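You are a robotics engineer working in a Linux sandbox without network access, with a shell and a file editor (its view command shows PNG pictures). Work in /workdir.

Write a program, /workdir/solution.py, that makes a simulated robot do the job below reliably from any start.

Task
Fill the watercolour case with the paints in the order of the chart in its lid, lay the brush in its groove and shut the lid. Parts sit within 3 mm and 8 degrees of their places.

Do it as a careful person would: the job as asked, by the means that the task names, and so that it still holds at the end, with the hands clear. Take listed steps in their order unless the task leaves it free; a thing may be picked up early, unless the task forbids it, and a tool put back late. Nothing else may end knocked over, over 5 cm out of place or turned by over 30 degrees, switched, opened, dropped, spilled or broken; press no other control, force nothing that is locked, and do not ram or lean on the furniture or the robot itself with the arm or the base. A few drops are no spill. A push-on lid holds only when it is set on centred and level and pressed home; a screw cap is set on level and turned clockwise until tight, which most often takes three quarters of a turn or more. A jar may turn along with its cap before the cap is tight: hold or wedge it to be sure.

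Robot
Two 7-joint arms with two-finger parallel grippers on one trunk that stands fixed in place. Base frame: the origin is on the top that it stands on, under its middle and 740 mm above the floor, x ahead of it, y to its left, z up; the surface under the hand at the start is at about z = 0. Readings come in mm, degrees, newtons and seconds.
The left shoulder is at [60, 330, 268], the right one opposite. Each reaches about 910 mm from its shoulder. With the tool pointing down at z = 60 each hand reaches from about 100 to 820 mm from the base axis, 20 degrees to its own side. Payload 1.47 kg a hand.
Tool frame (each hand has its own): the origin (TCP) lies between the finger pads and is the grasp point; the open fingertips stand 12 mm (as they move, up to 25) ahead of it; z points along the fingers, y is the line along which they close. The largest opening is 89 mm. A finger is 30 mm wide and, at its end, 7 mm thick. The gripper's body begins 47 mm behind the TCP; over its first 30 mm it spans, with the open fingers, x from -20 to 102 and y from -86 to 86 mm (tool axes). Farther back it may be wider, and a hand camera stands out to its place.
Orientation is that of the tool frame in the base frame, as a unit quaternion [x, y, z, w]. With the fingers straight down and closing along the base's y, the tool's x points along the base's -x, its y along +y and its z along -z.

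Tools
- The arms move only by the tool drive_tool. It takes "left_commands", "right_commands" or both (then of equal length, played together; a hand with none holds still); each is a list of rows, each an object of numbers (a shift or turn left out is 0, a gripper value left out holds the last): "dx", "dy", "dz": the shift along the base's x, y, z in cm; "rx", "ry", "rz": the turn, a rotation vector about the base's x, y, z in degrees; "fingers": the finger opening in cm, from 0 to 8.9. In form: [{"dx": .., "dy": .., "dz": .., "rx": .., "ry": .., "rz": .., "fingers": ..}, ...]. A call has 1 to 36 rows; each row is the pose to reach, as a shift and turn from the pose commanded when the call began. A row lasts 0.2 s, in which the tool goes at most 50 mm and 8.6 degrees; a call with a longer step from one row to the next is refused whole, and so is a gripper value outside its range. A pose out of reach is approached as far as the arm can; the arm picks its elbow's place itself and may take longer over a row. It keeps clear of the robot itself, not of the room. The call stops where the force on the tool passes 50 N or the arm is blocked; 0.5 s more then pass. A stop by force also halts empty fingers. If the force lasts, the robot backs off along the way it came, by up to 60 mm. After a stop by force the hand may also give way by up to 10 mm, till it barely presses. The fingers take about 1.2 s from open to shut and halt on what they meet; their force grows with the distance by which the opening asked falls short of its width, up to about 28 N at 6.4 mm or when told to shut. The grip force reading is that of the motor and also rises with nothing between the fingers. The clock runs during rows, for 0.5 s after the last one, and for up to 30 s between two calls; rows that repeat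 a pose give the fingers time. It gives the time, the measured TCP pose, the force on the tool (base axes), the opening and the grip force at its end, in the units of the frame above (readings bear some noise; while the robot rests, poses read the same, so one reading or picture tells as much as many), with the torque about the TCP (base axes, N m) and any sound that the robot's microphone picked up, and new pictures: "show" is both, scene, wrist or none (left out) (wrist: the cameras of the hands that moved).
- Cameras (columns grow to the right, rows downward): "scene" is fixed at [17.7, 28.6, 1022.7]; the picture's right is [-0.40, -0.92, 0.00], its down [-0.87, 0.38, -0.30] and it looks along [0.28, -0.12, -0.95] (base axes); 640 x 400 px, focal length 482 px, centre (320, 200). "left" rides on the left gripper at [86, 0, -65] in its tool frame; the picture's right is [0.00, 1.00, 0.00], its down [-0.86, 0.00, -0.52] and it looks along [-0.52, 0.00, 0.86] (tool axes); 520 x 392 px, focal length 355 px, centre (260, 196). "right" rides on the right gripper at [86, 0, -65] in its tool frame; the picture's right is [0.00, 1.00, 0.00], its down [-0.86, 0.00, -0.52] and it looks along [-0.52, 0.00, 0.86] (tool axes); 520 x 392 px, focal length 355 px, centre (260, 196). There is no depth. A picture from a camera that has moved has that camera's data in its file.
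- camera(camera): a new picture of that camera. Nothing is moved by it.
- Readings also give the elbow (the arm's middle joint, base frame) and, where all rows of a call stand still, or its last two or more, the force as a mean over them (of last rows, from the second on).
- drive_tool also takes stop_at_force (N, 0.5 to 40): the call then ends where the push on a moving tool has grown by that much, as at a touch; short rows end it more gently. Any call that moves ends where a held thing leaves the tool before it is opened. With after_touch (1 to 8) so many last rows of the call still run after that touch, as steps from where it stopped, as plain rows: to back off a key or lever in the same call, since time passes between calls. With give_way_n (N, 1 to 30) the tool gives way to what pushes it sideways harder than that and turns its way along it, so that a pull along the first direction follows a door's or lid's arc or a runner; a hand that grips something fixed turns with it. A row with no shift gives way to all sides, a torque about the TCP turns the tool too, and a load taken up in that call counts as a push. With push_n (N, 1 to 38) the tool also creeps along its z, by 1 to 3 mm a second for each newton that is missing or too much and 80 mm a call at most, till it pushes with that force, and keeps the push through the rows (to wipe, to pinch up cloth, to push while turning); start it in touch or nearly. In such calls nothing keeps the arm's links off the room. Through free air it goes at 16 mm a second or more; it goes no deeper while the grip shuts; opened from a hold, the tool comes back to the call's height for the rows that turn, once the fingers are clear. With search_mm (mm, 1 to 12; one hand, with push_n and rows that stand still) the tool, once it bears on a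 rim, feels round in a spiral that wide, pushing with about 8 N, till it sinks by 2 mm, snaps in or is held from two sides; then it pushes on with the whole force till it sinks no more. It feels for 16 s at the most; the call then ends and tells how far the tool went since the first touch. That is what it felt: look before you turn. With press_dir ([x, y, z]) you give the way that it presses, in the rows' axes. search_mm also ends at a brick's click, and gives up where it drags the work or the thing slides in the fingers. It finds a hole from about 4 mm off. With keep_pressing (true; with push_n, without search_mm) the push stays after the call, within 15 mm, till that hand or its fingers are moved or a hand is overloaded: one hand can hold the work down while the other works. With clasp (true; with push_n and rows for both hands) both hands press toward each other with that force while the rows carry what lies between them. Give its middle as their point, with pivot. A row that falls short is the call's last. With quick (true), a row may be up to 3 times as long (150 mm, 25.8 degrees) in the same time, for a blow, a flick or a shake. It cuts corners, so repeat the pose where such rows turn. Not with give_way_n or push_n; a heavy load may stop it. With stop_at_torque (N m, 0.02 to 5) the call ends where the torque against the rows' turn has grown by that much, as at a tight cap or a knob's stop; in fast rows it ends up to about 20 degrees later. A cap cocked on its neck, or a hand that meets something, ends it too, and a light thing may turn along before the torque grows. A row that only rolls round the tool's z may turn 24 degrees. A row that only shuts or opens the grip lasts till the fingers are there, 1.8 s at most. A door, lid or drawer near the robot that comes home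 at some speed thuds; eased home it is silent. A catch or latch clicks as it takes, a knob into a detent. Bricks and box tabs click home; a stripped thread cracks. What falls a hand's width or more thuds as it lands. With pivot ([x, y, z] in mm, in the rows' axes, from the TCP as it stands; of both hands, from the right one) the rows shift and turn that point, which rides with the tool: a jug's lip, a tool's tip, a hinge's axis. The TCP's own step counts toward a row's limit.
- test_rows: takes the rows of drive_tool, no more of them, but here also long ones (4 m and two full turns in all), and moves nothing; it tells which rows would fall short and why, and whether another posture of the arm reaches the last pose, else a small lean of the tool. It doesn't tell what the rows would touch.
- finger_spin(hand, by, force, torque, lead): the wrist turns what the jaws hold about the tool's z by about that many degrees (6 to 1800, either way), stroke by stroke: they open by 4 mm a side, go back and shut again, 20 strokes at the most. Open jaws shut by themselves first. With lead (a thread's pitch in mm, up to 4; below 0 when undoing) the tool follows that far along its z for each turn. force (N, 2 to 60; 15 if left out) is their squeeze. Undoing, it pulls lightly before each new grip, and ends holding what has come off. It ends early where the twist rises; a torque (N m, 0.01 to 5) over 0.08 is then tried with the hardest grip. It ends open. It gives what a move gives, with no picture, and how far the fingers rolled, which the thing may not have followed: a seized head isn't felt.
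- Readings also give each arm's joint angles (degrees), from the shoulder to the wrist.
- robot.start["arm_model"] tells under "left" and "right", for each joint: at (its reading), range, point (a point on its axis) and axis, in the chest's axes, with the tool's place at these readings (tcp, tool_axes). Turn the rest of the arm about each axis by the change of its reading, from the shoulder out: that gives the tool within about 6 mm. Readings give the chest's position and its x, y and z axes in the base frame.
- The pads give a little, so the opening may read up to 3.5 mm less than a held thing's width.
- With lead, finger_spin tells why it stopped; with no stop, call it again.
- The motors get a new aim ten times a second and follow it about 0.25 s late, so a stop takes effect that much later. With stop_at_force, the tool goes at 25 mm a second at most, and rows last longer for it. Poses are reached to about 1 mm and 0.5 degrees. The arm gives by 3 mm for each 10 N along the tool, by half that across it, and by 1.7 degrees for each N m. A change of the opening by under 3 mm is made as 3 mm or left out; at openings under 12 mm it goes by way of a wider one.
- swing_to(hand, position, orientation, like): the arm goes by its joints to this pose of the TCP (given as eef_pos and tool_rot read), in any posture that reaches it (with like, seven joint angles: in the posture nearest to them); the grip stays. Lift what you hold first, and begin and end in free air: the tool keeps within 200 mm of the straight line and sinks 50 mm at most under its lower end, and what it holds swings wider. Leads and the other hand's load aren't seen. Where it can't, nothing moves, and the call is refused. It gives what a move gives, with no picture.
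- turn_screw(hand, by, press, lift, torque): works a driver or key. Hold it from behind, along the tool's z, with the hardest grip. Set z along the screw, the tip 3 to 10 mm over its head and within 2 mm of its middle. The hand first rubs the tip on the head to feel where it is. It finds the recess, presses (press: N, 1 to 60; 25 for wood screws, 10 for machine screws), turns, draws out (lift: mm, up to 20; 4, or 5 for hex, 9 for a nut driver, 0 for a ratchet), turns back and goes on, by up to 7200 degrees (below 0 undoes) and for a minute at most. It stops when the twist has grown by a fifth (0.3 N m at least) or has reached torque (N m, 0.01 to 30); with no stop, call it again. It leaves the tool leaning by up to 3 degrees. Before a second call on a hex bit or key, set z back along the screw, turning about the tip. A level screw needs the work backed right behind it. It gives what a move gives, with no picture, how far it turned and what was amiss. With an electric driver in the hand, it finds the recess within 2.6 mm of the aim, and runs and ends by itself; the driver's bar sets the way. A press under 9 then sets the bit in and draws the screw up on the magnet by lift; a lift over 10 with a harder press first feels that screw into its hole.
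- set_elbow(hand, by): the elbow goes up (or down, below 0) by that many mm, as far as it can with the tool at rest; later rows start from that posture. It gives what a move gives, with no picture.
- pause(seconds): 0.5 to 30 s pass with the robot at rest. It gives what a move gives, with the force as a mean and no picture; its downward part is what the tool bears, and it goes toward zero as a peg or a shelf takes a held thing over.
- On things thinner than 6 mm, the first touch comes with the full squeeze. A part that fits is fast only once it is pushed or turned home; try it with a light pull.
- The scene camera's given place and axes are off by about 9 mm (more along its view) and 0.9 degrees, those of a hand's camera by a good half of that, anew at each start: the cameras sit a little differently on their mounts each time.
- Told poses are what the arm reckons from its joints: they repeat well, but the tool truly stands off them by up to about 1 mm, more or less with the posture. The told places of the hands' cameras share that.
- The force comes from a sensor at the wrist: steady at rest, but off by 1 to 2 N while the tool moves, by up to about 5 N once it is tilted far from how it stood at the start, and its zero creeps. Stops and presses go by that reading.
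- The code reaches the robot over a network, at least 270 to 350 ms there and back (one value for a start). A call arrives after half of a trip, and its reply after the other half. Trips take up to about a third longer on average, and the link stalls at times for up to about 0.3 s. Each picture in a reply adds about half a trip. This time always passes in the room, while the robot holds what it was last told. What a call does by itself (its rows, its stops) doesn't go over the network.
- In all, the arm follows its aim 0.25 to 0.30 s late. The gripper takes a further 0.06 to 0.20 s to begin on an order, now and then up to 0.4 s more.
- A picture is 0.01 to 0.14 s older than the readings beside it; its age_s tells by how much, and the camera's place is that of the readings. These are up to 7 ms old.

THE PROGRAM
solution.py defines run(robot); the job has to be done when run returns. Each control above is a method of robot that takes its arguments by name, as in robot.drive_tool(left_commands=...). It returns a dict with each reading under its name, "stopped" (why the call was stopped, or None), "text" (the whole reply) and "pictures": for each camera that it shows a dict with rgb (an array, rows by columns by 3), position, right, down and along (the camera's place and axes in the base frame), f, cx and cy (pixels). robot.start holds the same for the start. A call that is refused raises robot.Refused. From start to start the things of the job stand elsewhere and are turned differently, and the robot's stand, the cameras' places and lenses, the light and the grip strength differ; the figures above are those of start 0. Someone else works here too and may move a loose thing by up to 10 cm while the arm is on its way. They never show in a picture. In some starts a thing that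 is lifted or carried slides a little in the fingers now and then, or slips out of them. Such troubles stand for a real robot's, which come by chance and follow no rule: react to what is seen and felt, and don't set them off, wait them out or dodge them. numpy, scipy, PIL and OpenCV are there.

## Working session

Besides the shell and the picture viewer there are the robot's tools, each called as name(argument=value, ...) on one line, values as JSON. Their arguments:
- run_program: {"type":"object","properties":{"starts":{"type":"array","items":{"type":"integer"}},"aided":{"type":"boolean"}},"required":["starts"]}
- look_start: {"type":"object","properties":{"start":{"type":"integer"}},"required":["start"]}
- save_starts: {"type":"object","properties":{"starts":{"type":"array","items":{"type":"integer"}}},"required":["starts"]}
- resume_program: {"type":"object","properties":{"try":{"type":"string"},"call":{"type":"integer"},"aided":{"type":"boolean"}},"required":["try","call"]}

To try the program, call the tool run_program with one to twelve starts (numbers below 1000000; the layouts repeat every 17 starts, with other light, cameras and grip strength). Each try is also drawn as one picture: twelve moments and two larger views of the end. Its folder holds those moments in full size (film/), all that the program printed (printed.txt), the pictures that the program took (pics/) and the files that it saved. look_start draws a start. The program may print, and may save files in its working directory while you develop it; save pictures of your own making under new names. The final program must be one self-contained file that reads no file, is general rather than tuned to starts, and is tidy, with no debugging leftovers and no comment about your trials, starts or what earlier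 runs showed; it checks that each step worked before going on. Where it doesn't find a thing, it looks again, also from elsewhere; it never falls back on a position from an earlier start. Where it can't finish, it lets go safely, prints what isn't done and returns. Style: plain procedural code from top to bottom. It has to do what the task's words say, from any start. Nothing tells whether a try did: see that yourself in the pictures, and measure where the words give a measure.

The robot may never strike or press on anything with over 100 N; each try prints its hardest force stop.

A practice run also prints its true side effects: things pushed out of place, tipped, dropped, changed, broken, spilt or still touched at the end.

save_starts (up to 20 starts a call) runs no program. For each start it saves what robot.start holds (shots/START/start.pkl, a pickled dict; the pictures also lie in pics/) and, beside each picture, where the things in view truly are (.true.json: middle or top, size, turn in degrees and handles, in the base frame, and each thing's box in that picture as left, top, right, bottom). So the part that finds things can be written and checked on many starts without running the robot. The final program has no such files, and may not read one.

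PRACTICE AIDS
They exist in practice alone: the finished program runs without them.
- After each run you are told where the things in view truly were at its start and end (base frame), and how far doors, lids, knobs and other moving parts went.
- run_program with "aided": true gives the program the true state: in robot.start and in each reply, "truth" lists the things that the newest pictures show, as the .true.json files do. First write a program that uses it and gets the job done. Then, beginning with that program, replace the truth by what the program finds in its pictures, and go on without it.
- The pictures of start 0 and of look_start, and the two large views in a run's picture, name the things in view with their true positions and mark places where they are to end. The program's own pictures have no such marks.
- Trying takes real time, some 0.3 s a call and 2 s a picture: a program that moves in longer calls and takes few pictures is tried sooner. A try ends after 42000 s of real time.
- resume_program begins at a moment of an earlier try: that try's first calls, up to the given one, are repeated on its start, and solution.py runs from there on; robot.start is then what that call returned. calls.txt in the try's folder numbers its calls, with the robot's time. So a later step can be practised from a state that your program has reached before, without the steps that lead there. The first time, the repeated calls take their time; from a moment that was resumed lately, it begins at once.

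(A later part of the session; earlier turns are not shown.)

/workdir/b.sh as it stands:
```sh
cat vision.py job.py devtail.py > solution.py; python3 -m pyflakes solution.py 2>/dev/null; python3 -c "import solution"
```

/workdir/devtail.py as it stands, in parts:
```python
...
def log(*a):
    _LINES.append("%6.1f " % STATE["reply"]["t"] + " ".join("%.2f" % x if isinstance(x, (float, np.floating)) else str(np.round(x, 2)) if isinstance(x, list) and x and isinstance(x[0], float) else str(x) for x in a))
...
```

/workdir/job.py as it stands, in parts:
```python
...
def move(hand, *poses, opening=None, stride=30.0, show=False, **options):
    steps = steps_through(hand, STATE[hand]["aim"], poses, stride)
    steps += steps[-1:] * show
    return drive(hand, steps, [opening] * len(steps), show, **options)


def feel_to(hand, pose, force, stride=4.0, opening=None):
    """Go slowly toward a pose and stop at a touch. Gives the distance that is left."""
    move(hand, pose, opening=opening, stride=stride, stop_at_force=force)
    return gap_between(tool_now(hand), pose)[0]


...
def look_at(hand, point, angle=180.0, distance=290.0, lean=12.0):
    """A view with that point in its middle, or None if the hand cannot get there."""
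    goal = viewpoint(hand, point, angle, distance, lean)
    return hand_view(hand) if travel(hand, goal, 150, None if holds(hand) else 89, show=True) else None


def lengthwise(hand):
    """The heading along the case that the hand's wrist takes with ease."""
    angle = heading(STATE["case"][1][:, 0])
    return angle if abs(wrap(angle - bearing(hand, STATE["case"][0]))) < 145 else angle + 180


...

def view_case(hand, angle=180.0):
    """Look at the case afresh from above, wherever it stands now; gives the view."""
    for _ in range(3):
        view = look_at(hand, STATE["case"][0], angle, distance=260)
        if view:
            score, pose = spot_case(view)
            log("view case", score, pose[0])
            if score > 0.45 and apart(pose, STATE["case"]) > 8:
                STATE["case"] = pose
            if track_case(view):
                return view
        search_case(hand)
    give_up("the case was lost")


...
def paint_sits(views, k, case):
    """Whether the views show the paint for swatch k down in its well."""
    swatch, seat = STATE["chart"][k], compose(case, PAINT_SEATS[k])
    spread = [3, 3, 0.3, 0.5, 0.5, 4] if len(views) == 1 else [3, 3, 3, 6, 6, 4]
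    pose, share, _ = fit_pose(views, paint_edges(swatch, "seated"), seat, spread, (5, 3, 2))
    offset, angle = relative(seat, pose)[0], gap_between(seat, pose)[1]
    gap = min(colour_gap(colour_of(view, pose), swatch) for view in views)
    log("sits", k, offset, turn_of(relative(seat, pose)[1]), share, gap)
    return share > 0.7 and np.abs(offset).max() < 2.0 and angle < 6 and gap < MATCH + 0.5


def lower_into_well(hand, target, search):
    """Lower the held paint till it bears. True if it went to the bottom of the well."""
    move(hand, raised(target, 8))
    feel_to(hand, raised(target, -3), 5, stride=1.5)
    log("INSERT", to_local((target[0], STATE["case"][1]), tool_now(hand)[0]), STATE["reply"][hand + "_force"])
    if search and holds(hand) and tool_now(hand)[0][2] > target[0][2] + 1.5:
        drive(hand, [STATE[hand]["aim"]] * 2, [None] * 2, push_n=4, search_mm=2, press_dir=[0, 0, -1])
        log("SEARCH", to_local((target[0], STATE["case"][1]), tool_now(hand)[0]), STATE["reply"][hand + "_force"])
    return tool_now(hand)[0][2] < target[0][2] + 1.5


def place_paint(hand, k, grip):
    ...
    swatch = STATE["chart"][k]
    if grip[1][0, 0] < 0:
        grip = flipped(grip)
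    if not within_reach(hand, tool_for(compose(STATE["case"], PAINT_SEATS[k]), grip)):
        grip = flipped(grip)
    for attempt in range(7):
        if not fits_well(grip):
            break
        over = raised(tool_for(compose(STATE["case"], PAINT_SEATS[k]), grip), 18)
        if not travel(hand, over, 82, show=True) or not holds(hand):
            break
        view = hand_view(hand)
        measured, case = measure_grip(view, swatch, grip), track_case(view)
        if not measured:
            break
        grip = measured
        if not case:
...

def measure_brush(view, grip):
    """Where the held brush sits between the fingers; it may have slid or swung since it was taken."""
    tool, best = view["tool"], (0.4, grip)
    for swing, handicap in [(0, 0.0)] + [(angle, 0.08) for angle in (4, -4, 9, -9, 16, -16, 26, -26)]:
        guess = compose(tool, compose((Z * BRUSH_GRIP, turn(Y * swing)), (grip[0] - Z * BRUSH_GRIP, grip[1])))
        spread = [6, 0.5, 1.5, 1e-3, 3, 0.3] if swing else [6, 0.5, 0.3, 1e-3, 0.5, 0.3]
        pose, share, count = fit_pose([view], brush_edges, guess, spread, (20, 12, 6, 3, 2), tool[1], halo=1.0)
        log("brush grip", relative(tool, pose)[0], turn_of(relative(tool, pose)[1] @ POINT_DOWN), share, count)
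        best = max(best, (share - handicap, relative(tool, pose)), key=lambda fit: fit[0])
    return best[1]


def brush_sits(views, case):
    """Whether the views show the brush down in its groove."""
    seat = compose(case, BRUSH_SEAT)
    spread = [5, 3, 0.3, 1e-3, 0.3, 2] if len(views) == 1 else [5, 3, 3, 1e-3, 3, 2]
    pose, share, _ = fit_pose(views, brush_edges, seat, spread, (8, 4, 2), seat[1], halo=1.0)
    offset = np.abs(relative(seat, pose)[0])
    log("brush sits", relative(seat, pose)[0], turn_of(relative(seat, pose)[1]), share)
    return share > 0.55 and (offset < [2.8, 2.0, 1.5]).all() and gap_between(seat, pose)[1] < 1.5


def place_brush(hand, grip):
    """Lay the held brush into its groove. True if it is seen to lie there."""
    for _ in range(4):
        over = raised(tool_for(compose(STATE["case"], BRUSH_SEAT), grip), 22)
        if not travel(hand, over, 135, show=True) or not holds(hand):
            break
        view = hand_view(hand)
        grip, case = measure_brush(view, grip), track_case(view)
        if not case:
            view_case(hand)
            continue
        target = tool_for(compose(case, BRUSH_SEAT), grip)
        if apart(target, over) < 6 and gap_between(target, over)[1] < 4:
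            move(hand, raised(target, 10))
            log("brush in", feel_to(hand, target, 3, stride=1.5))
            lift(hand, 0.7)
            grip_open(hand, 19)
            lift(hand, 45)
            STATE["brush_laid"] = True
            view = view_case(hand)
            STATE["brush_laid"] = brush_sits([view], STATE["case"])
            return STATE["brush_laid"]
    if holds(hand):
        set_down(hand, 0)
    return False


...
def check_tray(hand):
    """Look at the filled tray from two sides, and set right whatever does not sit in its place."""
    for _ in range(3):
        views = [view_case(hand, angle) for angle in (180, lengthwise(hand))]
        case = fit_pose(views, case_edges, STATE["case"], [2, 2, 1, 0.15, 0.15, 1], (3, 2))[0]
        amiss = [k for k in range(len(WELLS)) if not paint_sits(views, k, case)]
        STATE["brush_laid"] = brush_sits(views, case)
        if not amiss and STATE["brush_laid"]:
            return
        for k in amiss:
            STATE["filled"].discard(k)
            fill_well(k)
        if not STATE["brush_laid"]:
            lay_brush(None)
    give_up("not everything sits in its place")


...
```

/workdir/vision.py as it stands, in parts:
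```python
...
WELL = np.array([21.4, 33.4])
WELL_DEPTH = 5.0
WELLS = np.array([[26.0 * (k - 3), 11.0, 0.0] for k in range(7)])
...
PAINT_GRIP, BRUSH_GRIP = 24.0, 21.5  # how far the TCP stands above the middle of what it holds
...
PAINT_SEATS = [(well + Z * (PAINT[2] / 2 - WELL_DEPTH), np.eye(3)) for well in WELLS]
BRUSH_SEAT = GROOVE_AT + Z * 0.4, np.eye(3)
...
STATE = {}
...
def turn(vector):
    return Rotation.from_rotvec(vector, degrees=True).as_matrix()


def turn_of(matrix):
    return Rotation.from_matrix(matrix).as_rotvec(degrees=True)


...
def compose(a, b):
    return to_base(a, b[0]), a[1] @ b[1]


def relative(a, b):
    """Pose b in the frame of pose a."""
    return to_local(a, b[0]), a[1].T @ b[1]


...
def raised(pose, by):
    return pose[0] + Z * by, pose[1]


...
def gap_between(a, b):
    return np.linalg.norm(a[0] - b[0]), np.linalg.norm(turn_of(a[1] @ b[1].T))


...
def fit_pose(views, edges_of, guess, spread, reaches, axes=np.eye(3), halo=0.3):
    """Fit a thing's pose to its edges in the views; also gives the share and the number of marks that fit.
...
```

run_program(starts=[2,15,13,16], aided=true)

```text
start 2: the program ran to its end; ended at 844 s after 450 calls; force stops 0; side effects: none; picture: runs/020_start2/film.png
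truly, at the start (base frame, mm): watercolour case middle [315.0, -112.0, 17.0], turned -77.0 degrees; yellow paint block middle [291.0, 195.0, 17.0], turned -85.0 degrees; orange paint block middle [329.0, -333.0, 17.0], turned -102.0 degrees; red paint block middle [385.0, 158.0, 17.0], turned -77.0 degrees; purple paint block middle [394.0, -424.0, 17.0], turned -93.0 degrees; blue paint block middle [381.0, 218.0, 17.0], turned -86.0 degrees; green paint block middle [284.0, 120.0, 17.0], turned -103.0 degrees; brown paint block middle [399.0, -305.0, 17.0], turned -77.0 degrees; travel brush middle [258.0, -363.0, 23.0], turned -91.0 degrees; watercolour case lid middle [394.0, -94.0, 68.0], turned to 112.0 degrees (shut 0.0, open 112.0); leaflet middle [607.0, -99.0, 133.0], turned -90.0 degrees; black craft board middle [349.0, -104.0, 5.0], turned -77.0 degrees; pink paint block middle [378.0, 99.0, 17.0], turned -94.0 degrees; teal paint block middle [403.0, -363.0, 17.0], turned -83.0 degrees; black craft board middle [344.0, -364.0, 11.0], turned -90.0 degrees; black craft board middle [340.0, 159.0, 5.0], turned -91.0 degrees
truly, at the end (base frame, mm): watercolour case middle [315.0, -112.0, 17.0], turned -77.0 degrees; yellow paint block middle [308.0, -33.0, 27.0], turned -77.0 degrees; orange paint block middle [314.0, -60.0, 27.0], turned -77.0 degrees; red paint block middle [320.0, -85.0, 27.0], turned -78.0 degrees; purple paint block middle [326.0, -110.0, 27.0], turned -77.0 degrees; blue paint block middle [331.0, -135.0, 27.0], turned -77.0 degrees; green paint block middle [337.0, -160.0, 27.0], turned -77.0 degrees; brown paint block middle [343.0, -185.0, 27.0], turned -77.0 degrees; travel brush middle [285.0, -118.0, 25.0], turned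 -76.0 degrees; teal paint block middle [403.0, -363.0, 17.0], turned -83.0 degrees; black craft board middle [340.0, 159.0, 5.0], turned -91.0 degrees; black craft board middle [344.0, -364.0, 11.0], turned -90.0 degrees; pink paint block middle [378.0, 99.0, 17.0], turned -94.0 degrees; watercolour case lid middle [394.0, -94.0, 68.0], turned to 112.0 degrees (shut 0.0, open 112.0); black craft board middle [349.0, -104.0, 5.0], turned -77.0 degrees; leaflet middle [607.0, -99.0, 133.0], turned -90.0 degrees
truly, parts that move: watercolour case lid turns from 0 (shut) to 112 (open) degrees: 112 at the start, 112 to 112 on the way, 112 at the end
Stopped: the brush could not be laid in. Not done: the brush, the lid.

start 15: the program ran to its end; ended at 434 s after 209 calls; force stops 0; side effects: none; picture: runs/020_start15/film.png
truly, at the start (base frame, mm): watercolour case middle [309.0, 110.0, 17.0], turned -113.0 degrees; yellow paint block middle [292.0, 393.0, 17.0], turned -84.0 degrees; orange paint block middle [327.0, -104.0, 23.0], turned -102.0 degrees; red paint block middle [387.0, 358.0, 17.0], turned -76.0 degrees; purple paint block middle [391.0, -193.0, 18.0], turned -90.0 degrees; blue paint block middle [381.0, 418.0, 17.0], turned -85.0 degrees; green paint block middle [286.0, 319.0, 17.0], turned -102.0 degrees; brown paint block middle [396.0, -74.0, 25.0], turned -75.0 degrees; travel brush middle [255.0, -135.0, 28.0], turned -90.0 degrees; watercolour case lid middle [384.0, 78.0, 68.0], turned to 112.0 degrees (shut 0.0, open 112.0); leaflet middle [607.0, 113.0, 133.0], turned -90.0 degrees; pink paint block middle [381.0, 300.0, 17.0], turned -92.0 degrees; teal paint block middle [402.0, -133.0, 22.0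], turned -84.0 degrees; black craft board middle [341.0, 96.0, 5.0], turned -113.0 degrees; black craft board middle [342.0, -133.0, 16.0], turned -90.0 degrees; black craft board middle [342.0, 358.0, 5.0], turned -90.0 degrees
truly, at the end (base frame, mm): watercolour case middle [309.0, 110.0, 17.0], turned -113.0 degrees; yellow paint block middle [350.0, 178.0, 27.0], turned -114.0 degrees; orange paint block middle [340.0, 153.0, 27.0], turned -113.0 degrees; red paint block middle [330.0, 130.0, 27.0], turned -113.0 degrees; purple paint block middle [320.0, 106.0, 27.0], turned 67.0 degrees; blue paint block middle [310.0, 82.0, 27.0], turned -114.0 degrees; green paint block middle [299.0, 59.0, 27.0], turned -113.0 degrees; teal paint block middle [402.0, -133.0, 22.0], turned -84.0 degrees; black craft board middle [342.0, -133.0, 16.0], turned -90.0 degrees; black craft board middle [342.0, 358.0, 5.0], turned -90.0 degrees; pink paint block middle [381.0, 300.0, 17.0], turned -92.0 degrees; black craft board middle [342.0, 96.0, 5.0], turned -113.0 degrees; watercolour case lid middle [309.0, 110.0, 37.0], turned to -0.0 degrees (shut 0.0, open 112.0); leaflet middle [607.0, 113.0, 133.0], turned -90.0 degrees
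truly, parts that move: watercolour case lid turns from 0 (shut) to 112 (open) degrees: 112 at the start, -0 to 112 on the way, -0 at the end

start 13: the program ran to its end; ended at 827 s after 425 calls; force stops 0; side effects: none; picture: runs/020_start13/film.png
truly, at the start (base frame, mm): watercolour case middle [272.0, -134.0, 17.0], turned -90.0 degrees; yellow paint block middle [256.0, 146.0, 17.0], turned -84.0 degrees; orange paint block middle [293.0, -386.0, 17.0], turned -100.0 degrees; red paint block middle [351.0, 111.0, 17.0], turned -76.0 degrees; purple paint block middle [362.0, -474.0, 17.0], turned -91.0 degrees; blue paint block middle [346.0, 171.0, 17.0], turned -85.0 degrees; green paint block middle [251.0, 71.0, 17.0], turned -102.0 degrees; brown paint block middle [361.0, -355.0, 17.0], turned -74.0 degrees; travel brush middle [223.0, -420.0, 23.0], turned -88.0 degrees; watercolour case lid middle [353.0, -134.0, 68.0], turned to 112.0 degrees (shut 0.0, open 112.0); leaflet middle [573.0, -133.0, 133.0], turned -92.0 degrees; pink paint block middle [346.0, 52.0, 17.0], turned -93.0 degrees; black craft board middle [307.0, -134.0, 5.0], turned -90.0 degrees; black craft board middle [306.0, 111.0, 5.0], turned -90.0 degrees; black craft board middle [309.0, -416.0, 11.0], turned -87.0 degrees; teal paint block middle [368.0, -412.0, 17.0], turned -81.0 degrees
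truly, at the end (base frame, mm): watercolour case middle [272.0, -134.0, 17.0], turned -90.0 degrees; yellow paint block middle [283.0, -57.0, 27.0], turned -90.0 degrees; orange paint block middle [283.0, -82.0, 27.0], turned -90.0 degrees; red paint block middle [283.0, -108.0, 27.0], turned -91.0 degrees; purple paint block middle [283.0, -135.0, 27.0], turned -89.0 degrees; blue paint block middle [283.0, -160.0, 27.0], turned -90.0 degrees; green paint block middle [283.0, -187.0, 27.0], turned -90.0 degrees; brown paint block middle [284.0, -212.0, 27.0], turned -90.0 degrees; travel brush middle [242.0, -135.0, 25.0], turned -90.0 degrees; teal paint block middle [368.0, -412.0, 17.0], turned -81.0 degrees; black craft board middle [309.0, -416.0, 11.0], turned -88.0 degrees; black craft board middle [306.0, 111.0, 5.0], turned -90.0 degrees; pink paint block middle [346.0, 52.0, 17.0], turned -93.0 degrees; watercolour case lid middle [353.0, -134.0, 68.0], turned to 112.0 degrees (shut 0.0, open 112.0); black craft board middle [307.0, -134.0, 5.0], turned -90.0 degrees; leaflet middle [573.0, -133.0, 133.0], turned -92.0 degrees
truly, parts that move: watercolour case lid turns from 0 (shut) to 112 (open) degrees: 112 at the start, 112 to 112 on the way, 112 at the end
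Stopped: the brush could not be laid in. Not done: the brush, the lid.

start 16: the program ran to its end; ended at 432 s after 215 calls; force stops 0; side effects: none; picture: runs/020_start16/film.png
truly, at the start (base frame, mm): watercolour case middle [299.0, 85.0, 17.0], turned -82.0 degrees; yellow paint block middle [292.0, 393.0, 17.0], turned -84.0 degrees; orange paint block middle [326.0, -103.0, 23.0], turned -102.0 degrees; red paint block middle [387.0, 358.0, 17.0], turned -76.0 degrees; purple paint block middle [397.0, -198.0, 18.0], turned -95.0 degrees; blue paint block middle [381.0, 418.0, 17.0], turned -85.0 degrees; green paint block middle [286.0, 319.0, 17.0], turned -102.0 degrees; brown paint block middle [395.0, -75.0, 24.0], turned -79.0 degrees; travel brush middle [256.0, -133.0, 27.0], turned -89.0 degrees; watercolour case lid middle [380.0, 96.0, 68.0], turned to 112.0 degrees (shut 0.0, open 112.0); pink paint block middle [381.0, 300.0, 17.0], turned -91.0 degrees; leaflet middle [607.0, 113.0, 133.0], turned -90.0 degrees; teal paint block middle [405.0, -139.0, 21.0], turned -86.0 degrees; black craft board middle [342.0, -133.0, 15.0], turned -90.0 degrees; black craft board middle [334.0, 90.0, 5.0], turned -82.0 degrees; black craft board middle [342.0, 358.0, 5.0], turned -90.0 degrees
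truly, at the end (base frame, mm): watercolour case middle [299.0, 85.0, 17.0], turned -82.0 degrees; yellow paint block middle [299.0, 164.0, 27.0], turned -81.0 degrees; orange paint block middle [303.0, 138.0, 27.0], turned -82.0 degrees; red paint block middle [307.0, 111.0, 27.0], turned -82.0 degrees; purple paint block middle [310.0, 86.0, 27.0], turned -81.0 degrees; blue paint block middle [314.0, 61.0, 27.0], turned -81.0 degrees; green paint block middle [318.0, 35.0, 27.0], turned -82.0 degrees; travel brush middle [269.0, 81.0, 25.0], turned -81.0 degrees; black craft board middle [342.0, 358.0, 5.0], turned -90.0 degrees; teal paint block middle [405.0, -139.0, 21.0], turned -86.0 degrees; pink paint block middle [381.0, 300.0, 17.0], turned -91.0 degrees; black craft board middle [342.0, -133.0, 15.0], turned -90.0 degrees; watercolour case lid middle [299.0, 85.0, 37.0], turned to -0.0 degrees (shut 0.0, open 112.0); black craft board middle [334.0, 90.0, 5.0], turned -82.0 degrees; leaflet middle [607.0, 113.0, 133.0], turned -90.0 degrees
truly, parts that move: watercolour case lid turns from 0 (shut) to 112 (open) degrees: 112 at the start, -0 to 112 on the way, -0 at the end
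```

```bash
cd /workdir; grep -v hardest runs/020_start2/log.txt | sed -n '/brush fit/,$p' | grep -v "brush grip" | cut -c1-200 | head -50; echo; grep -v hardest runs/020_start13/log.txt | grep -E "brush (fit|sits|in)" | cut -c1-200 | head -30; echo;  grep -v hardest runs/020_start15/log.txt | sed -n '/brush fit/,$p' | cut -c1-200
```

```text
 298.4 brush fit ('tip', -7) [ 257.97 -363.82   24.42] -90.84 -0.34 0.86 217
 301.6 brush left 0.65
 303.7    pic 44 call 151 ['right'] [('brush', [285.0, -119.0, 46.0], -77.0, 22)]
 307.8 case fit [ 0.37  0.08 -0.12] 1.00 44
 307.8    pic 45 call 152 ['right'] 
 310.9 case fit [0.05 0.01 0.23] 1.00 42
 310.9    pic 46 call 153 ['right'] [('brush', [285.0, -119.0, 48.0], -77.0, 22)]
 313.9 case fit [-0.12 -0.05  0.14] 1.00 45
 318.2 brush in 1.16
 329.8    ! call 163 swing_to ['right q [ 42 -31   1 157   4  48 -26]']
 333.1    ! call 165 swing_to ['right q [ 40 -29  -1 154   8  52 -67]']
 336.2    ! call 167 swing_to ['right q [  38  -24   -1  148   11   58 -106]']
 339.2    pic 47 call 169 ['right'] [('brush', [285.0, -118.0, 25.0], -76.0, 15)]
 340.7 view case 0.73 [ 316. -112.   25.]
 340.7 case fit [ 0.17 -0.32  0.12] 0.99 121
 340.7 brush sits [-0.74 -0.05  0.08] [-0.    0.09  0.52] 0.83
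 357.7    pic 48 call 177 ['left'] 
 359.7 view case 0.74 [ 314. -112.   25.]
 359.7 case fit [-0.12 -0.59 -0.2 ] 1.00 122
 364.8    pic 49 call 180 ['left'] 
 366.9 view case 0.74 [ 316. -114.   25.]
 366.9 case fit [0.   0.28 0.25] 1.00 122
 366.9 sits 0 [ 0.1   0.03 -0.36] [ 0.66 -1.75 -0.1 ] 0.97 0.74
 366.9 sits 1 [ 0.98 -0.43 -0.62] [-0.11 -3.07  0.22] 1.00 0.59
 366.9 sits 2 [ 0.57  0.13 -0.9 ] [-0.67 -2.92 -0.04] 1.00 0.76
 366.9 sits 3 [ 0.41  0.05 -1.15] [-0.31 -1.78  0.15] 1.00 0.80
 366.9 sits 4 [-0.33 -0.34 -1.13] [-0.1  -0.22  0.  ] 1.00 0.91
 366.9 sits 5 [-0.82 -0.11 -0.68] [-0.29  3.5  -0.06] 0.99 0.99
 366.9 sits 6 [-0.64 -0.6  -0.56] [-1.27  2.94 -0.53] 1.00 0.83
 366.9 brush sits [-0.7  -0.05  0.04] [-0.    1.57  0.51] 0.83
 366.9 HUNT the brush [ 315.   -112.55   25.  ]
 371.5    ! call 182 swing_to ['left q [ 25 -22   0 146   1  55 -56]', 'right q [-38 -26  19 148   9  57  52]']
 385.4    pic 50 call 189 ['right'] 
 397.1    ! call 195 swing_to ['left q [ 24 -23  -2 147  -1  56 -59]', 'right q [ 44 -27  -1 152  -4  52  43]']
 402.6    pic 51 call 198 ['right'] 
 404.0    pic 52 call 199 ['right'] 
 406.8 brush fit ('tip', 0) [ 284.78 -118.46   25.19] -76.52 -0.55 0.69 174
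 410.2 brush left 4.51
 412.5 HUNT the brush [ 284.23 -118.17   27.61]
 420.3    ! call 208 swing_to ['right q [ 45 -37   0 158   3  53 -23]']
 423.5    ! call 210 swing_to ['right q [ 42 -37   0 156   8  57 -64]']
 426.6    ! call 212 swing_to ['right q [  40  -33    0  151   11   64 -102]']
 429.7    pic 53 call 214 ['right'] [('brown', [343.0, -185.0, 27.0], -77.0, 0)]
 439.8    ! call 219 swing_to ['left q [ 24 -23  -2 147  -1  56 -59]', 'right q [ 43 -33   1 155   0  52   6]']
 447.0    pic 54 call 223 ['right'] 
 448.5    pic 55 call 224 ['right'] 
 451.2 brush fit ('tip', 0) [ 284.55 -118.36   25.04] -76.61 -0.61 0.79 200
 454.5 brush left 4.45
 456.9 HUNT the brush [ 283.89 -118.09   27.01]
 456.9    ! call 229 swing_to ['left q [ 24 -23  -2 147  -1  56 -59]', 'right q [ 43 -17   2 158   1  38 122]']

 297.7 brush fit ('tip', -14) [ 223.45 -420.2    22.95] -88.48 -1.14 0.83 209
 311.9 brush in 3.97
 339.3 brush sits [ 0.84 -0.69  0.03] [ 0.    0.06 -0.17] 0.86
 368.3 brush sits [ 0.78 -0.67  0.62] [0.   1.67 0.01] 0.83
 409.6 brush fit ('tip', 0) [ 240.52 -135.38   25.64] -90.09 -1.06 0.67 170
 446.1 brush fit ('tip', 0) [ 240.99 -135.     24.86] -90.15 -1.16 0.77 193
 497.3 brush fit ('tip', 0) [ 241.06 -135.01   25.14] -90.17 -0.99 0.81 205
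 548.7 brush fit ('tip', 0) [ 241.2  -135.13   25.09] -90.32 -1.19 0.72 181
 597.8 brush fit ('tip', 0) [ 241.17 -134.91   24.84] -90.30 -1.05 0.79 200
 646.6 brush fit ('tip', 0) [ 241.04 -134.59   25.37] -90.28 -1.26 0.75 189
 674.7 brush fit ('tip', 0) [ 241.11 -135.29   25.31] -90.09 -0.97 0.75 189
 724.3 brush fit ('tip', 0) [ 241.32 -135.7    27.  ] -90.06 -0.00 0.64 162
 777.5 brush fit ('tip', 0) [ 241.32 -134.59   25.59] -90.31 -0.82 0.80 201
 808.8 brush fit ('tip', 0) [ 241.69 -134.87   24.88] -90.52 -1.19 0.83 209

 362.1 brush fit ('butt', 0) [ 255.06 -133.8    29.66] -89.86 -3.19 0.92 232
 365.6 brush left 0.29
 370.4    ! call 183 swing_to ['right q [ 62  10   1 120   0  53  -6]']
 371.9    pic 45 call 184 ['right'] [('brush', [280.0, 121.0, 45.0], -113.0, 43)]
 373.7 brush grip [ 0.25 -0.06 21.33] [  -6.01   -0.01 -179.61] 0.67 84
 373.7 brush grip [-1.18 -0.02 22.14] [  -6.54   -0.03 -179.59] 0.63 79
 373.7 brush grip [-1.21 -0.01 22.24] [  -6.34    0.   -179.59] 0.63 79
 373.7 brush grip [-1.14 -0.01 22.05] [  -6.69   -0.05 -179.58] 0.61 77
 373.7 brush grip [-0.86 -0.13 23.24] [  -1.35    0.02 -179.75] 0.52 65
 373.7 brush grip [-4.5   0.34 20.62] [ -20.39   -0.11 -178.42] 0.39 49
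 373.7 brush grip [-3.43  0.57 20.75] [-15.91   0.01 179.21] 0.35 38
 373.7 brush grip [-1.48  0.24 21.34] [ -41.96   -0.22 -174.48] 0.26 33
 373.7 brush grip [-1.22  0.52 18.69] [  36.55    0.01 -176.23] 0.32 30
 373.7 case fit [ 0.22 -0.09  0.38] 1.00 37
 377.6 brush in 3.92
 386.1    pic 46 call 192 ['right'] [('brush', [280.0, 121.0, 25.0], -113.0, 45)]
 388.6 view case 0.79 [308. 110.  25.]
 388.6 case fit [-0.26  0.1  -0.01] 1.00 122
 388.6 brush sits [ 1.91 -0.07  0.02] [ 0.    0.12 -0.01] 0.85
 388.6    pic 47 call 193 ['right'] 
 391.2 view case 0.78 [308. 110.  25.]
 391.2 case fit [ 0.01 -0.07  0.05] 1.00 122
 398.3    pic 48 call 197 ['right'] 
 399.8 view case 0.77 [310. 112.  25.]
 399.8 case fit [ 0.08 -0.16  0.16] 1.00 122
 399.8 sits 0 [ 0.29 -0.16 -0.8 ] [-1.   -3.2  -0.47] 1.00 0.63
 399.8 sits 1 [ 0.84  0.03 -0.68] [-0.76 -3.17  0.24] 1.00 1.38
 399.8 sits 2 [ 0.11 -0.22 -1.2 ] [-0.56 -0.86  0.02] 1.00 0.85
 399.8 sits 3 [ 0.03  0.13 -1.43] [-0.19  2.13 -0.01] 1.00 0.96
 399.8 sits 4 [-0.56  0.06 -1.02] [-0.29  2.47 -0.19] 1.00 0.75
 399.8 sits 5 [-0.45 -0.29 -1.24] [-0.48  2.09 -0.05] 1.00 1.44
 399.8 sits 6 [ 0.16  0.38 -0.93] [-0.24  3.11 -0.23] 1.00 0.55
 399.8 brush sits [ 1.64 -0.07  0.15] [0.   1.36 0.13] 0.87
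 414.4 arc True [-1.4  0.9  0.3]
 414.4    ! call 201 drive_tool ['heard: thud']
 425.0 lid top -6.90 [ 0.1 -0.1  1.4]
 425.0    pic 49 call 205 ['right'] [('lid', [309.0, 110.0, 37.0], -0.0, None)]
 426.4    ! call 206 swing_to ['left q [-18 -26   0 149   0  57 -60]', 'right q [ 58  13   6 118  -2  49  -2]']
```

```bash
cd /workdir; for s in 2 13 16; do echo == $s; grep -v hardest runs/020_start$s/log.txt | grep -E "brush (grip|in)|'brush', \[[0-9., -]*4[0-9]\.0\]" | cut -c1-200 | head -32; done; grep -h -E "INSERT|SET DOWN|HUNT p|SEARCH" runs/020_start*/log.txt | cut -c1-100
```

```text
== 2
 303.7    pic 44 call 151 ['right'] [('brush', [285.0, -119.0, 46.0], -77.0, 22)]
 307.8 brush grip [13.92 -0.37 22.06] [ 0.   -0.66  0.35] 0.46 53
 307.8 brush grip [13.87 -0.48 23.5 ] [-0.02  0.39  0.51] 0.60 71
 307.8 brush grip [12.74 -0.12 21.78] [ 0.01 -4.97  0.18] 0.61 70
 307.8 brush grip [13.9  -0.49 23.48] [-0.04  0.51  0.5 ] 0.57 69
 307.8 brush grip [12.45  0.02 20.93] [ 0.   -7.18  0.05] 0.57 64
 307.8 brush grip [11.24 -0.67 19.35] [-0.02 10.55  0.13] 0.37 46
 307.8 brush grip [10.12  0.33 25.34] [  0.03 -14.68   0.18] 0.51 55
 307.8 brush grip [ 8.59 -0.72 16.65] [ 0.07 19.79 -0.31] 0.40 50
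 307.8 brush grip [10.42  0.06 27.84] [  0.02 -27.21   0.09] 0.44 46
 310.9 brush grip [12.78 -0.22 21.74] [ 0.01 -4.97  0.3 ] 0.55 63
 310.9 brush grip [12.85 -0.28 21.65] [ 0.01 -4.89  0.37] 0.60 68
 310.9 brush grip [12.55 -0.2  20.85] [ 0.01 -7.01  0.32] 0.62 69
 310.9 brush grip [13.92 -0.57 23.37] [-0.    0.24  0.62] 0.66 81
 310.9 brush grip [12.26 -0.13 20.24] [ 0.01 -8.92  0.27] 0.65 70
 310.9 brush grip [12.66 -0.68 19.63] [0.01 6.65 0.31] 0.33 41
 310.9 brush grip [10.26  0.23 24.84] [  0.02 -18.66   0.38] 0.43 46
 310.9 brush grip [ 9.36 -0.68 16.32] [ 0.14 17.48 -0.37] 0.34 43
 310.9 brush grip [11.34  0.07 27.3 ] [ -0.03 -31.01   0.19] 0.41 42
 310.9    pic 46 call 153 ['right'] [('brush', [285.0, -119.0, 48.0], -77.0, 22)]
 313.9 brush grip [13.94 -0.53 23.53] [0.   0.41 0.6 ] 0.58 69
 313.9 brush grip [13.89 -0.5  23.75] [0.   0.66 0.56] 0.61 74
 313.9 brush grip [13.8  -0.49 23.85] [0.   0.56 0.6 ] 0.60 72
 313.9 brush grip [13.99 -0.52 23.61] [0.01 0.81 0.58] 0.59 72
 313.9 brush grip [12.8  -0.26 22.28] [-0.04 -4.31  0.42] 0.62 71
 313.9 brush grip [12.07 -0.65 21.  ] [ 0.11 10.94  0.25] 0.34 43
 313.9 brush grip [10.08  0.24 26.68] [ -0.1  -12.24   0.37] 0.53 58
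 313.9 brush grip [12.61 -0.81 17.53] [ 0.21 19.27  0.14] 0.25 32
 313.9 brush grip [ 9.95  0.05 29.16] [ -0.24 -26.09   0.19] 0.41 43
 318.2 brush in 1.16
== 13
 305.3    pic 44 call 150 ['right'] [('brush', [242.0, -134.0, 47.0], -90.0, 29)]
 308.1 brush grip [13.98 -0.49 21.32] [ 0.   -1.14  0.5 ] 0.71 81
 308.1 brush grip [14.16 -0.45 21.86] [-0.01  0.13  0.45] 0.69 82
 308.1 brush grip [13.85 -0.51 21.16] [ 0.02 -1.82  0.53] 0.76 87
 308.1 brush grip [14.17 -0.44 21.82] [-0.03  0.17  0.43] 0.68 80
 308.1 brush grip [13.67 -0.52 20.66] [ 0.05 -3.08  0.57] 0.77 88
 308.1 brush grip [11.02 -0.24 17.72] [-0.01 11.22  0.11] 0.30 38
 308.1 brush grip [11.53 -0.06 24.75] [  0.01 -15.32   0.08] 0.42 46
 308.1 brush grip [10.57 -0.42 15.76] [-0.04 22.75  0.2 ] 0.33 41
 308.1 brush grip [12.28 -0.11 27.12] [ -0.06 -25.8   -0.24] 0.38 40
 311.9 brush in 3.97
== 16
 325.5    pic 43 call 166 ['right'] [('brush', [268.0, 80.0, 46.0], -82.0, 15)]
 329.4 brush grip [13.68  0.11 23.11] [ 0.02 -4.79  0.6 ] 0.54 62
 329.4 brush grip [13.59  0.13 23.49] [ 0.   -5.06  0.69] 0.64 73
 329.4 brush grip [13.5   0.36 21.84] [ 0.03 -8.09  0.43] 0.53 60
 329.4 brush grip [13.86  0.04 25.23] [-0.02 -1.15  0.54] 0.65 79
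 329.4 brush grip [12.64  0.61 24.93] [  0.03 -13.3    0.23] 0.48 53
 329.4 brush grip [10.88  0.25 19.89] [-0.05  5.45  0.49] 0.35 44
 329.4 brush grip [12.57  0.55 26.31] [  0.06 -18.96   0.34] 0.52 56
 329.4 brush grip [ 9.49 -0.1  16.47] [-0.04 17.88  0.21] 0.25 32
 329.4 brush grip [14.39  0.43 28.53] [ -0.01 -29.82  -0.04] 0.42 44
 333.8 brush in 0.52
 115.4 INSERT [ 0.35  0.2  -0.49] [-0.2  0.5  0.2]
 143.3 INSERT [-0.1   0.06 -0.34] [-0.1  0.   0.8]
 172.2 INSERT [ 0.16  0.49 -0.45] [ 0.3 -0.5  0.5]
 196.7 INSERT [0.38 0.52 4.38] [-0.1  0.1  0.2]
 201.9 INSERT [-0.3   0.16 -0.44] [-0.3  0.   0.6]
 230.3 INSERT [ 0.13  0.27 -0.65] [-0.4  0.5  0.2]
 251.2 INSERT [ 0.48  0.16 -0.2 ] [0.1 0.1 0.5]
 279.9 INSERT [0.11 0.97 5.26] [-0.7  0.1  0.3]
 285.2 INSERT [ 0.17 -0.03 -0.33] [-0.6  0.   0.6]
 125.3 INSERT [-0.19  0.03 -0.51] [-0.1  0.1  0.1]
 152.8 HUNT paint 2 [304.49 110.71  36.81]
 204.8 INSERT [-0.42  0.3  -0.03] [0.3 0.1 1. ]
 231.3 INSERT [-0.3   0.01  0.06] [-0.4  0.2  0.4]
 265.4 INSERT [-0.16  0.16 -0.3 ] [ 0.3 -0.4  0.3]
 295.2 INSERT [ 0.06  0.04 -0.46] [ 0.  -0.4  0.5]
 319.7 INSERT [ 0.07 -0.36 -0.05] [-0.2 -0.1  0.4]
 353.6 INSERT [-0.13  0.39  0.23] [-0.1  0.3  0.2]
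 137.3 INSERT [ 0.1   0.75 -0.72] [0.2 0.1 0.7]
 165.9 INSERT [0.33 0.17 0.25] [-0.2 -0.6  0.6]
 195.1 INSERT [ 0.87 -0.15  4.53] [-0.1  0.6  0.4]
 200.6 INSERT [ 0.4   0.39 -0.64] [0.3 0.4 0.7]
 227.4 INSERT [ 0.21  0.25 -0.19] [-0.2 -0.5  0.7]
 261.0 INSERT [ 0.02  0.19 -0.34] [0.4 0.3 0.4]
 287.6 INSERT [ 0.53  0.44 -0.5 ] [-0.2  0.   0.6]
 312.0 INSERT [-0.17  0.43 -0.41] [ 0.3 -0.3  0.2]
 116.1 INSERT [0.56 0.42 4.53] [-0.4 -0.5  0.1]
 121.5 INSERT [-0.42 -0.04 -0.42] [-0.1  0.   1. ]
 147.2 INSERT [ 0.54 -0.3  -0.5 ] [0.4 0.2 0.5]
 177.0 INSERT [ 0.17  0.45 -0.59] [0.2 0.  0.6]
 201.7 INSERT [-0.04  0.14 -0.62] [0.  0.1 0. ]
 232.9 INSERT [-0.14 -0.24 -0.46] [ 0.1 -0.3  0.7]
 256.4 INSERT [-0.16 -0.05 -0.53] [-0.4  0.1  0.9]
 282.3 INSERT [0.28 0.58 4.13] [ 0.2 -0.1 -0.3]
 287.8 INSERT [-0.25 -0.2  -0.94] [-0.5 -0.2  0.3]
```

```bash
cd /workdir; grep -v hardest runs/020_start15/log.txt | awk '$1>126 && $1<206' | cut -c1-230
```

```text
 127.0    pic 15 call 64 ['left'] [('yellow', [350.0, 178.0, 27.0], -114.0, 0)]
 128.5 case fit [ 0.    0.2  -0.37] 1.00 198
 128.5 sits 0 [0.61 0.02 0.04] [ 0.   -0.29 -0.38] 1.00 0.98
 135.4    ! call 68 swing_to ['left q [-17 -26  -1 149  -1  57 -59]', 'right q [ 40 -10   2 144   0  46 136]']
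 136.9    pic 16 call 69 ['right'] 
 138.4 seen 1 [ 326.95 -104.08   23.57] [0.01 0.   1.  ] [0.72 0.31 0.07] [3.4 1.2 2.3 6.9 7.8 6.8 2.1] 59.32
 138.4 seen 1 [397.1  -72.75  23.01] [ 0.02 -0.01  1.  ] [0.29 0.2  0.13] [6.  4.6 3.7 4.3 5.7 4.  1.6] 27.85
 138.4    pic 17 call 70 ['right'] 
 140.3 pick fit [ 326.85 -103.99   23.82] 78.37 [0.03 0.01 1.  ] 0.98 0.76
 143.2 pick left 0.48
 150.9    ! call 76 drive_tool ['stopped in row 5 (right hand): the held thing left the tool; the commanded pose is now the measured one', 'STOPPED stopped in row 5 (right hand): the held thing left the tool; the commanded pose is
 152.8 HUNT paint 2 [304.49 110.71  36.81]
 161.6    pic 18 call 80 ['left'] [('orange', [291.0, 82.0, 33.0], 7.0, 0)]
 164.9 seen 1 [352.92 178.18  23.67] [-0.01  0.01  1.  ] [0.97 0.76 0.14] [0.6 3.3 5.3 8.  8.6 7.1 4.2] 45.04
 164.9 seen 1 [291.97  81.8   32.09] [-0.01 -0.    1.  ] [0.63 0.3  0.12] [3.3 1.7 2.1 6.1 7.1 6.  1.4] 41.85
 183.0    pic 19 call 88 ['right'] 
 184.8 seen 1 [290.2   82.16  33.93] [-0.  0.  1.] [0.83 0.46 0.3 ] [2.8 1.4 2.  5.5 6.4 5.6 2.4] 40.77
 184.8 seen 1 [352.1  180.63  22.36] [0.03 0.01 1.  ] [0.99 0.87 0.21] [1.  4.1 5.6 8.  8.6 6.8 4.8] 36.80
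 184.8    pic 20 call 89 ['right'] 
 186.9 pick fit [290.41  82.04  33.19] 7.31 [-0.01 -0.    1.  ] 1.00 0.80
 189.8 pick left 0.63
 195.8    ! call 95 swing_to ['left q [-16 -26  -2 149  -1  57 -59]', 'right q [ 59  21   1 115  -1  44 -56]']
 199.0    pic 21 call 97 ['right'] [('orange', [341.0, 153.0, 45.0], -114.0, 1)]
 200.6 grip [ 0.22 -0.12 23.86] [  -0.64   -0.04 -179.94] 1.00 76
 200.6 case fit [-1.17 -0.07 -0.23] 0.86 131
 204.8 INSERT [-0.42  0.3  -0.03] [0.3 0.1 1. ]
```

```bash
cd /workdir; python3 - <<'E'
s=open('job.py').read()
def swap(a,b,new):
    global s
    i=s.index(a); j=s.index(b,i)
    s=s[:i]+new+s[j:]
def rep(a,b):
    global s
    assert s.count(a)==1,(s.count(a),a)
    s=s.replace(a,b)
swap('def measure_brush','def place_brush','''def measure_brush(view, grip):
    """Where the held brush sits between the fingers. A slight swing is passed over: the groove levels it."""
    tool, best = view["tool"], (0.35, grip)
    for swing in (0, 10, -10, 18, -18, 28, -28):
        guess = compose(tool, compose((Z * BRUSH_GRIP, turn(Y * swing)), (grip[0] - Z * BRUSH_GRIP, grip[1])))
        spread = [6, 0.5, 1.0, 1e-3, 3, 0.3] if swing else [6, 0.5, 2.0, 1e-3, 0.5, 0.3]
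        pose, share, count = fit_pose([view], brush_edges, guess, spread, (20, 12, 6, 3, 2), tool[1], halo=1.0)
        fitted = relative(tool, pose)
        log("brush grip", fitted[0], turn_of(fitted[1] @ grip[1].T), share, count)
        if not swing or gap_between(fitted, grip)[1] > 8:
            best = max(best, (share - 0.12 * bool(swing), fitted), key=lambda fit: fit[0])
    return best[1]


def brush_sits(views, case):
    """Whether the views show the brush down in its groove."""
    seat = compose(case, BRUSH_SEAT)
    spread = [5, 3, 0.3, 1e-3, 0.3, 2] if len(views) == 1 else [5, 3, 3, 1e-3, 1, 2]
    pose, share, _ = fit_pose(views, brush_edges, seat, spread, (8, 4, 2), seat[1], halo=1.0)
    distance, angle = gap_between(seat, pose)
    log("brush sits", relative(seat, pose)[0], turn_of(relative(seat, pose)[1]), share)
    return share > 0.55 and distance < 2.8 and angle < 4


''')
rep('''def view_case(hand, angle=180.0):
    """Look at the case afresh from above, wherever it stands now; gives the view."""
    for _ in range(3):
        view = look_at(hand, STATE["case"][0], angle, distance=260)''','''def view_case(hand, facing=False):
    """Look at the case afresh, along it or facing it, wherever it stands now; gives the view."""
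    for _ in range(3):
        view = look_at(hand, STATE["case"][0], 180 if facing else lengthwise(hand), distance=260)''')
rep('''[view_case(hand, angle) for angle in (180, lengthwise(hand))]''','''[view_case(hand, facing) for facing in (True, False)]''')
rep('''    feel_to(hand, raised(target, -3), 5, stride=1.5)''','''    feel_to(hand, raised(target, -2.5), 5, stride=1.5)''')
s=s.replace("target[0][2] + 1.5","target[0][2] + 2")
rep("np.abs(offset).max() < 2.0 and angle < 6","np.abs(offset).max() < 2.2 and angle < 7")
rep("    move(hand, raised(target, 8))","    move(hand, raised(target, 9))")
rep("compose(STATE[\"case\"], PAINT_SEATS[k]), grip), 18)","compose(STATE[\"case\"], PAINT_SEATS[k]), grip), 19)")
open('job.py','w').write(s)
v=open('vision.py').read()
v=v.replace('WELL_DEPTH = 5.0','WELL_DEPTH = 5.7')
open('vision.py','w').write(v)
E
sh b.sh
```

```text
(no output)
```

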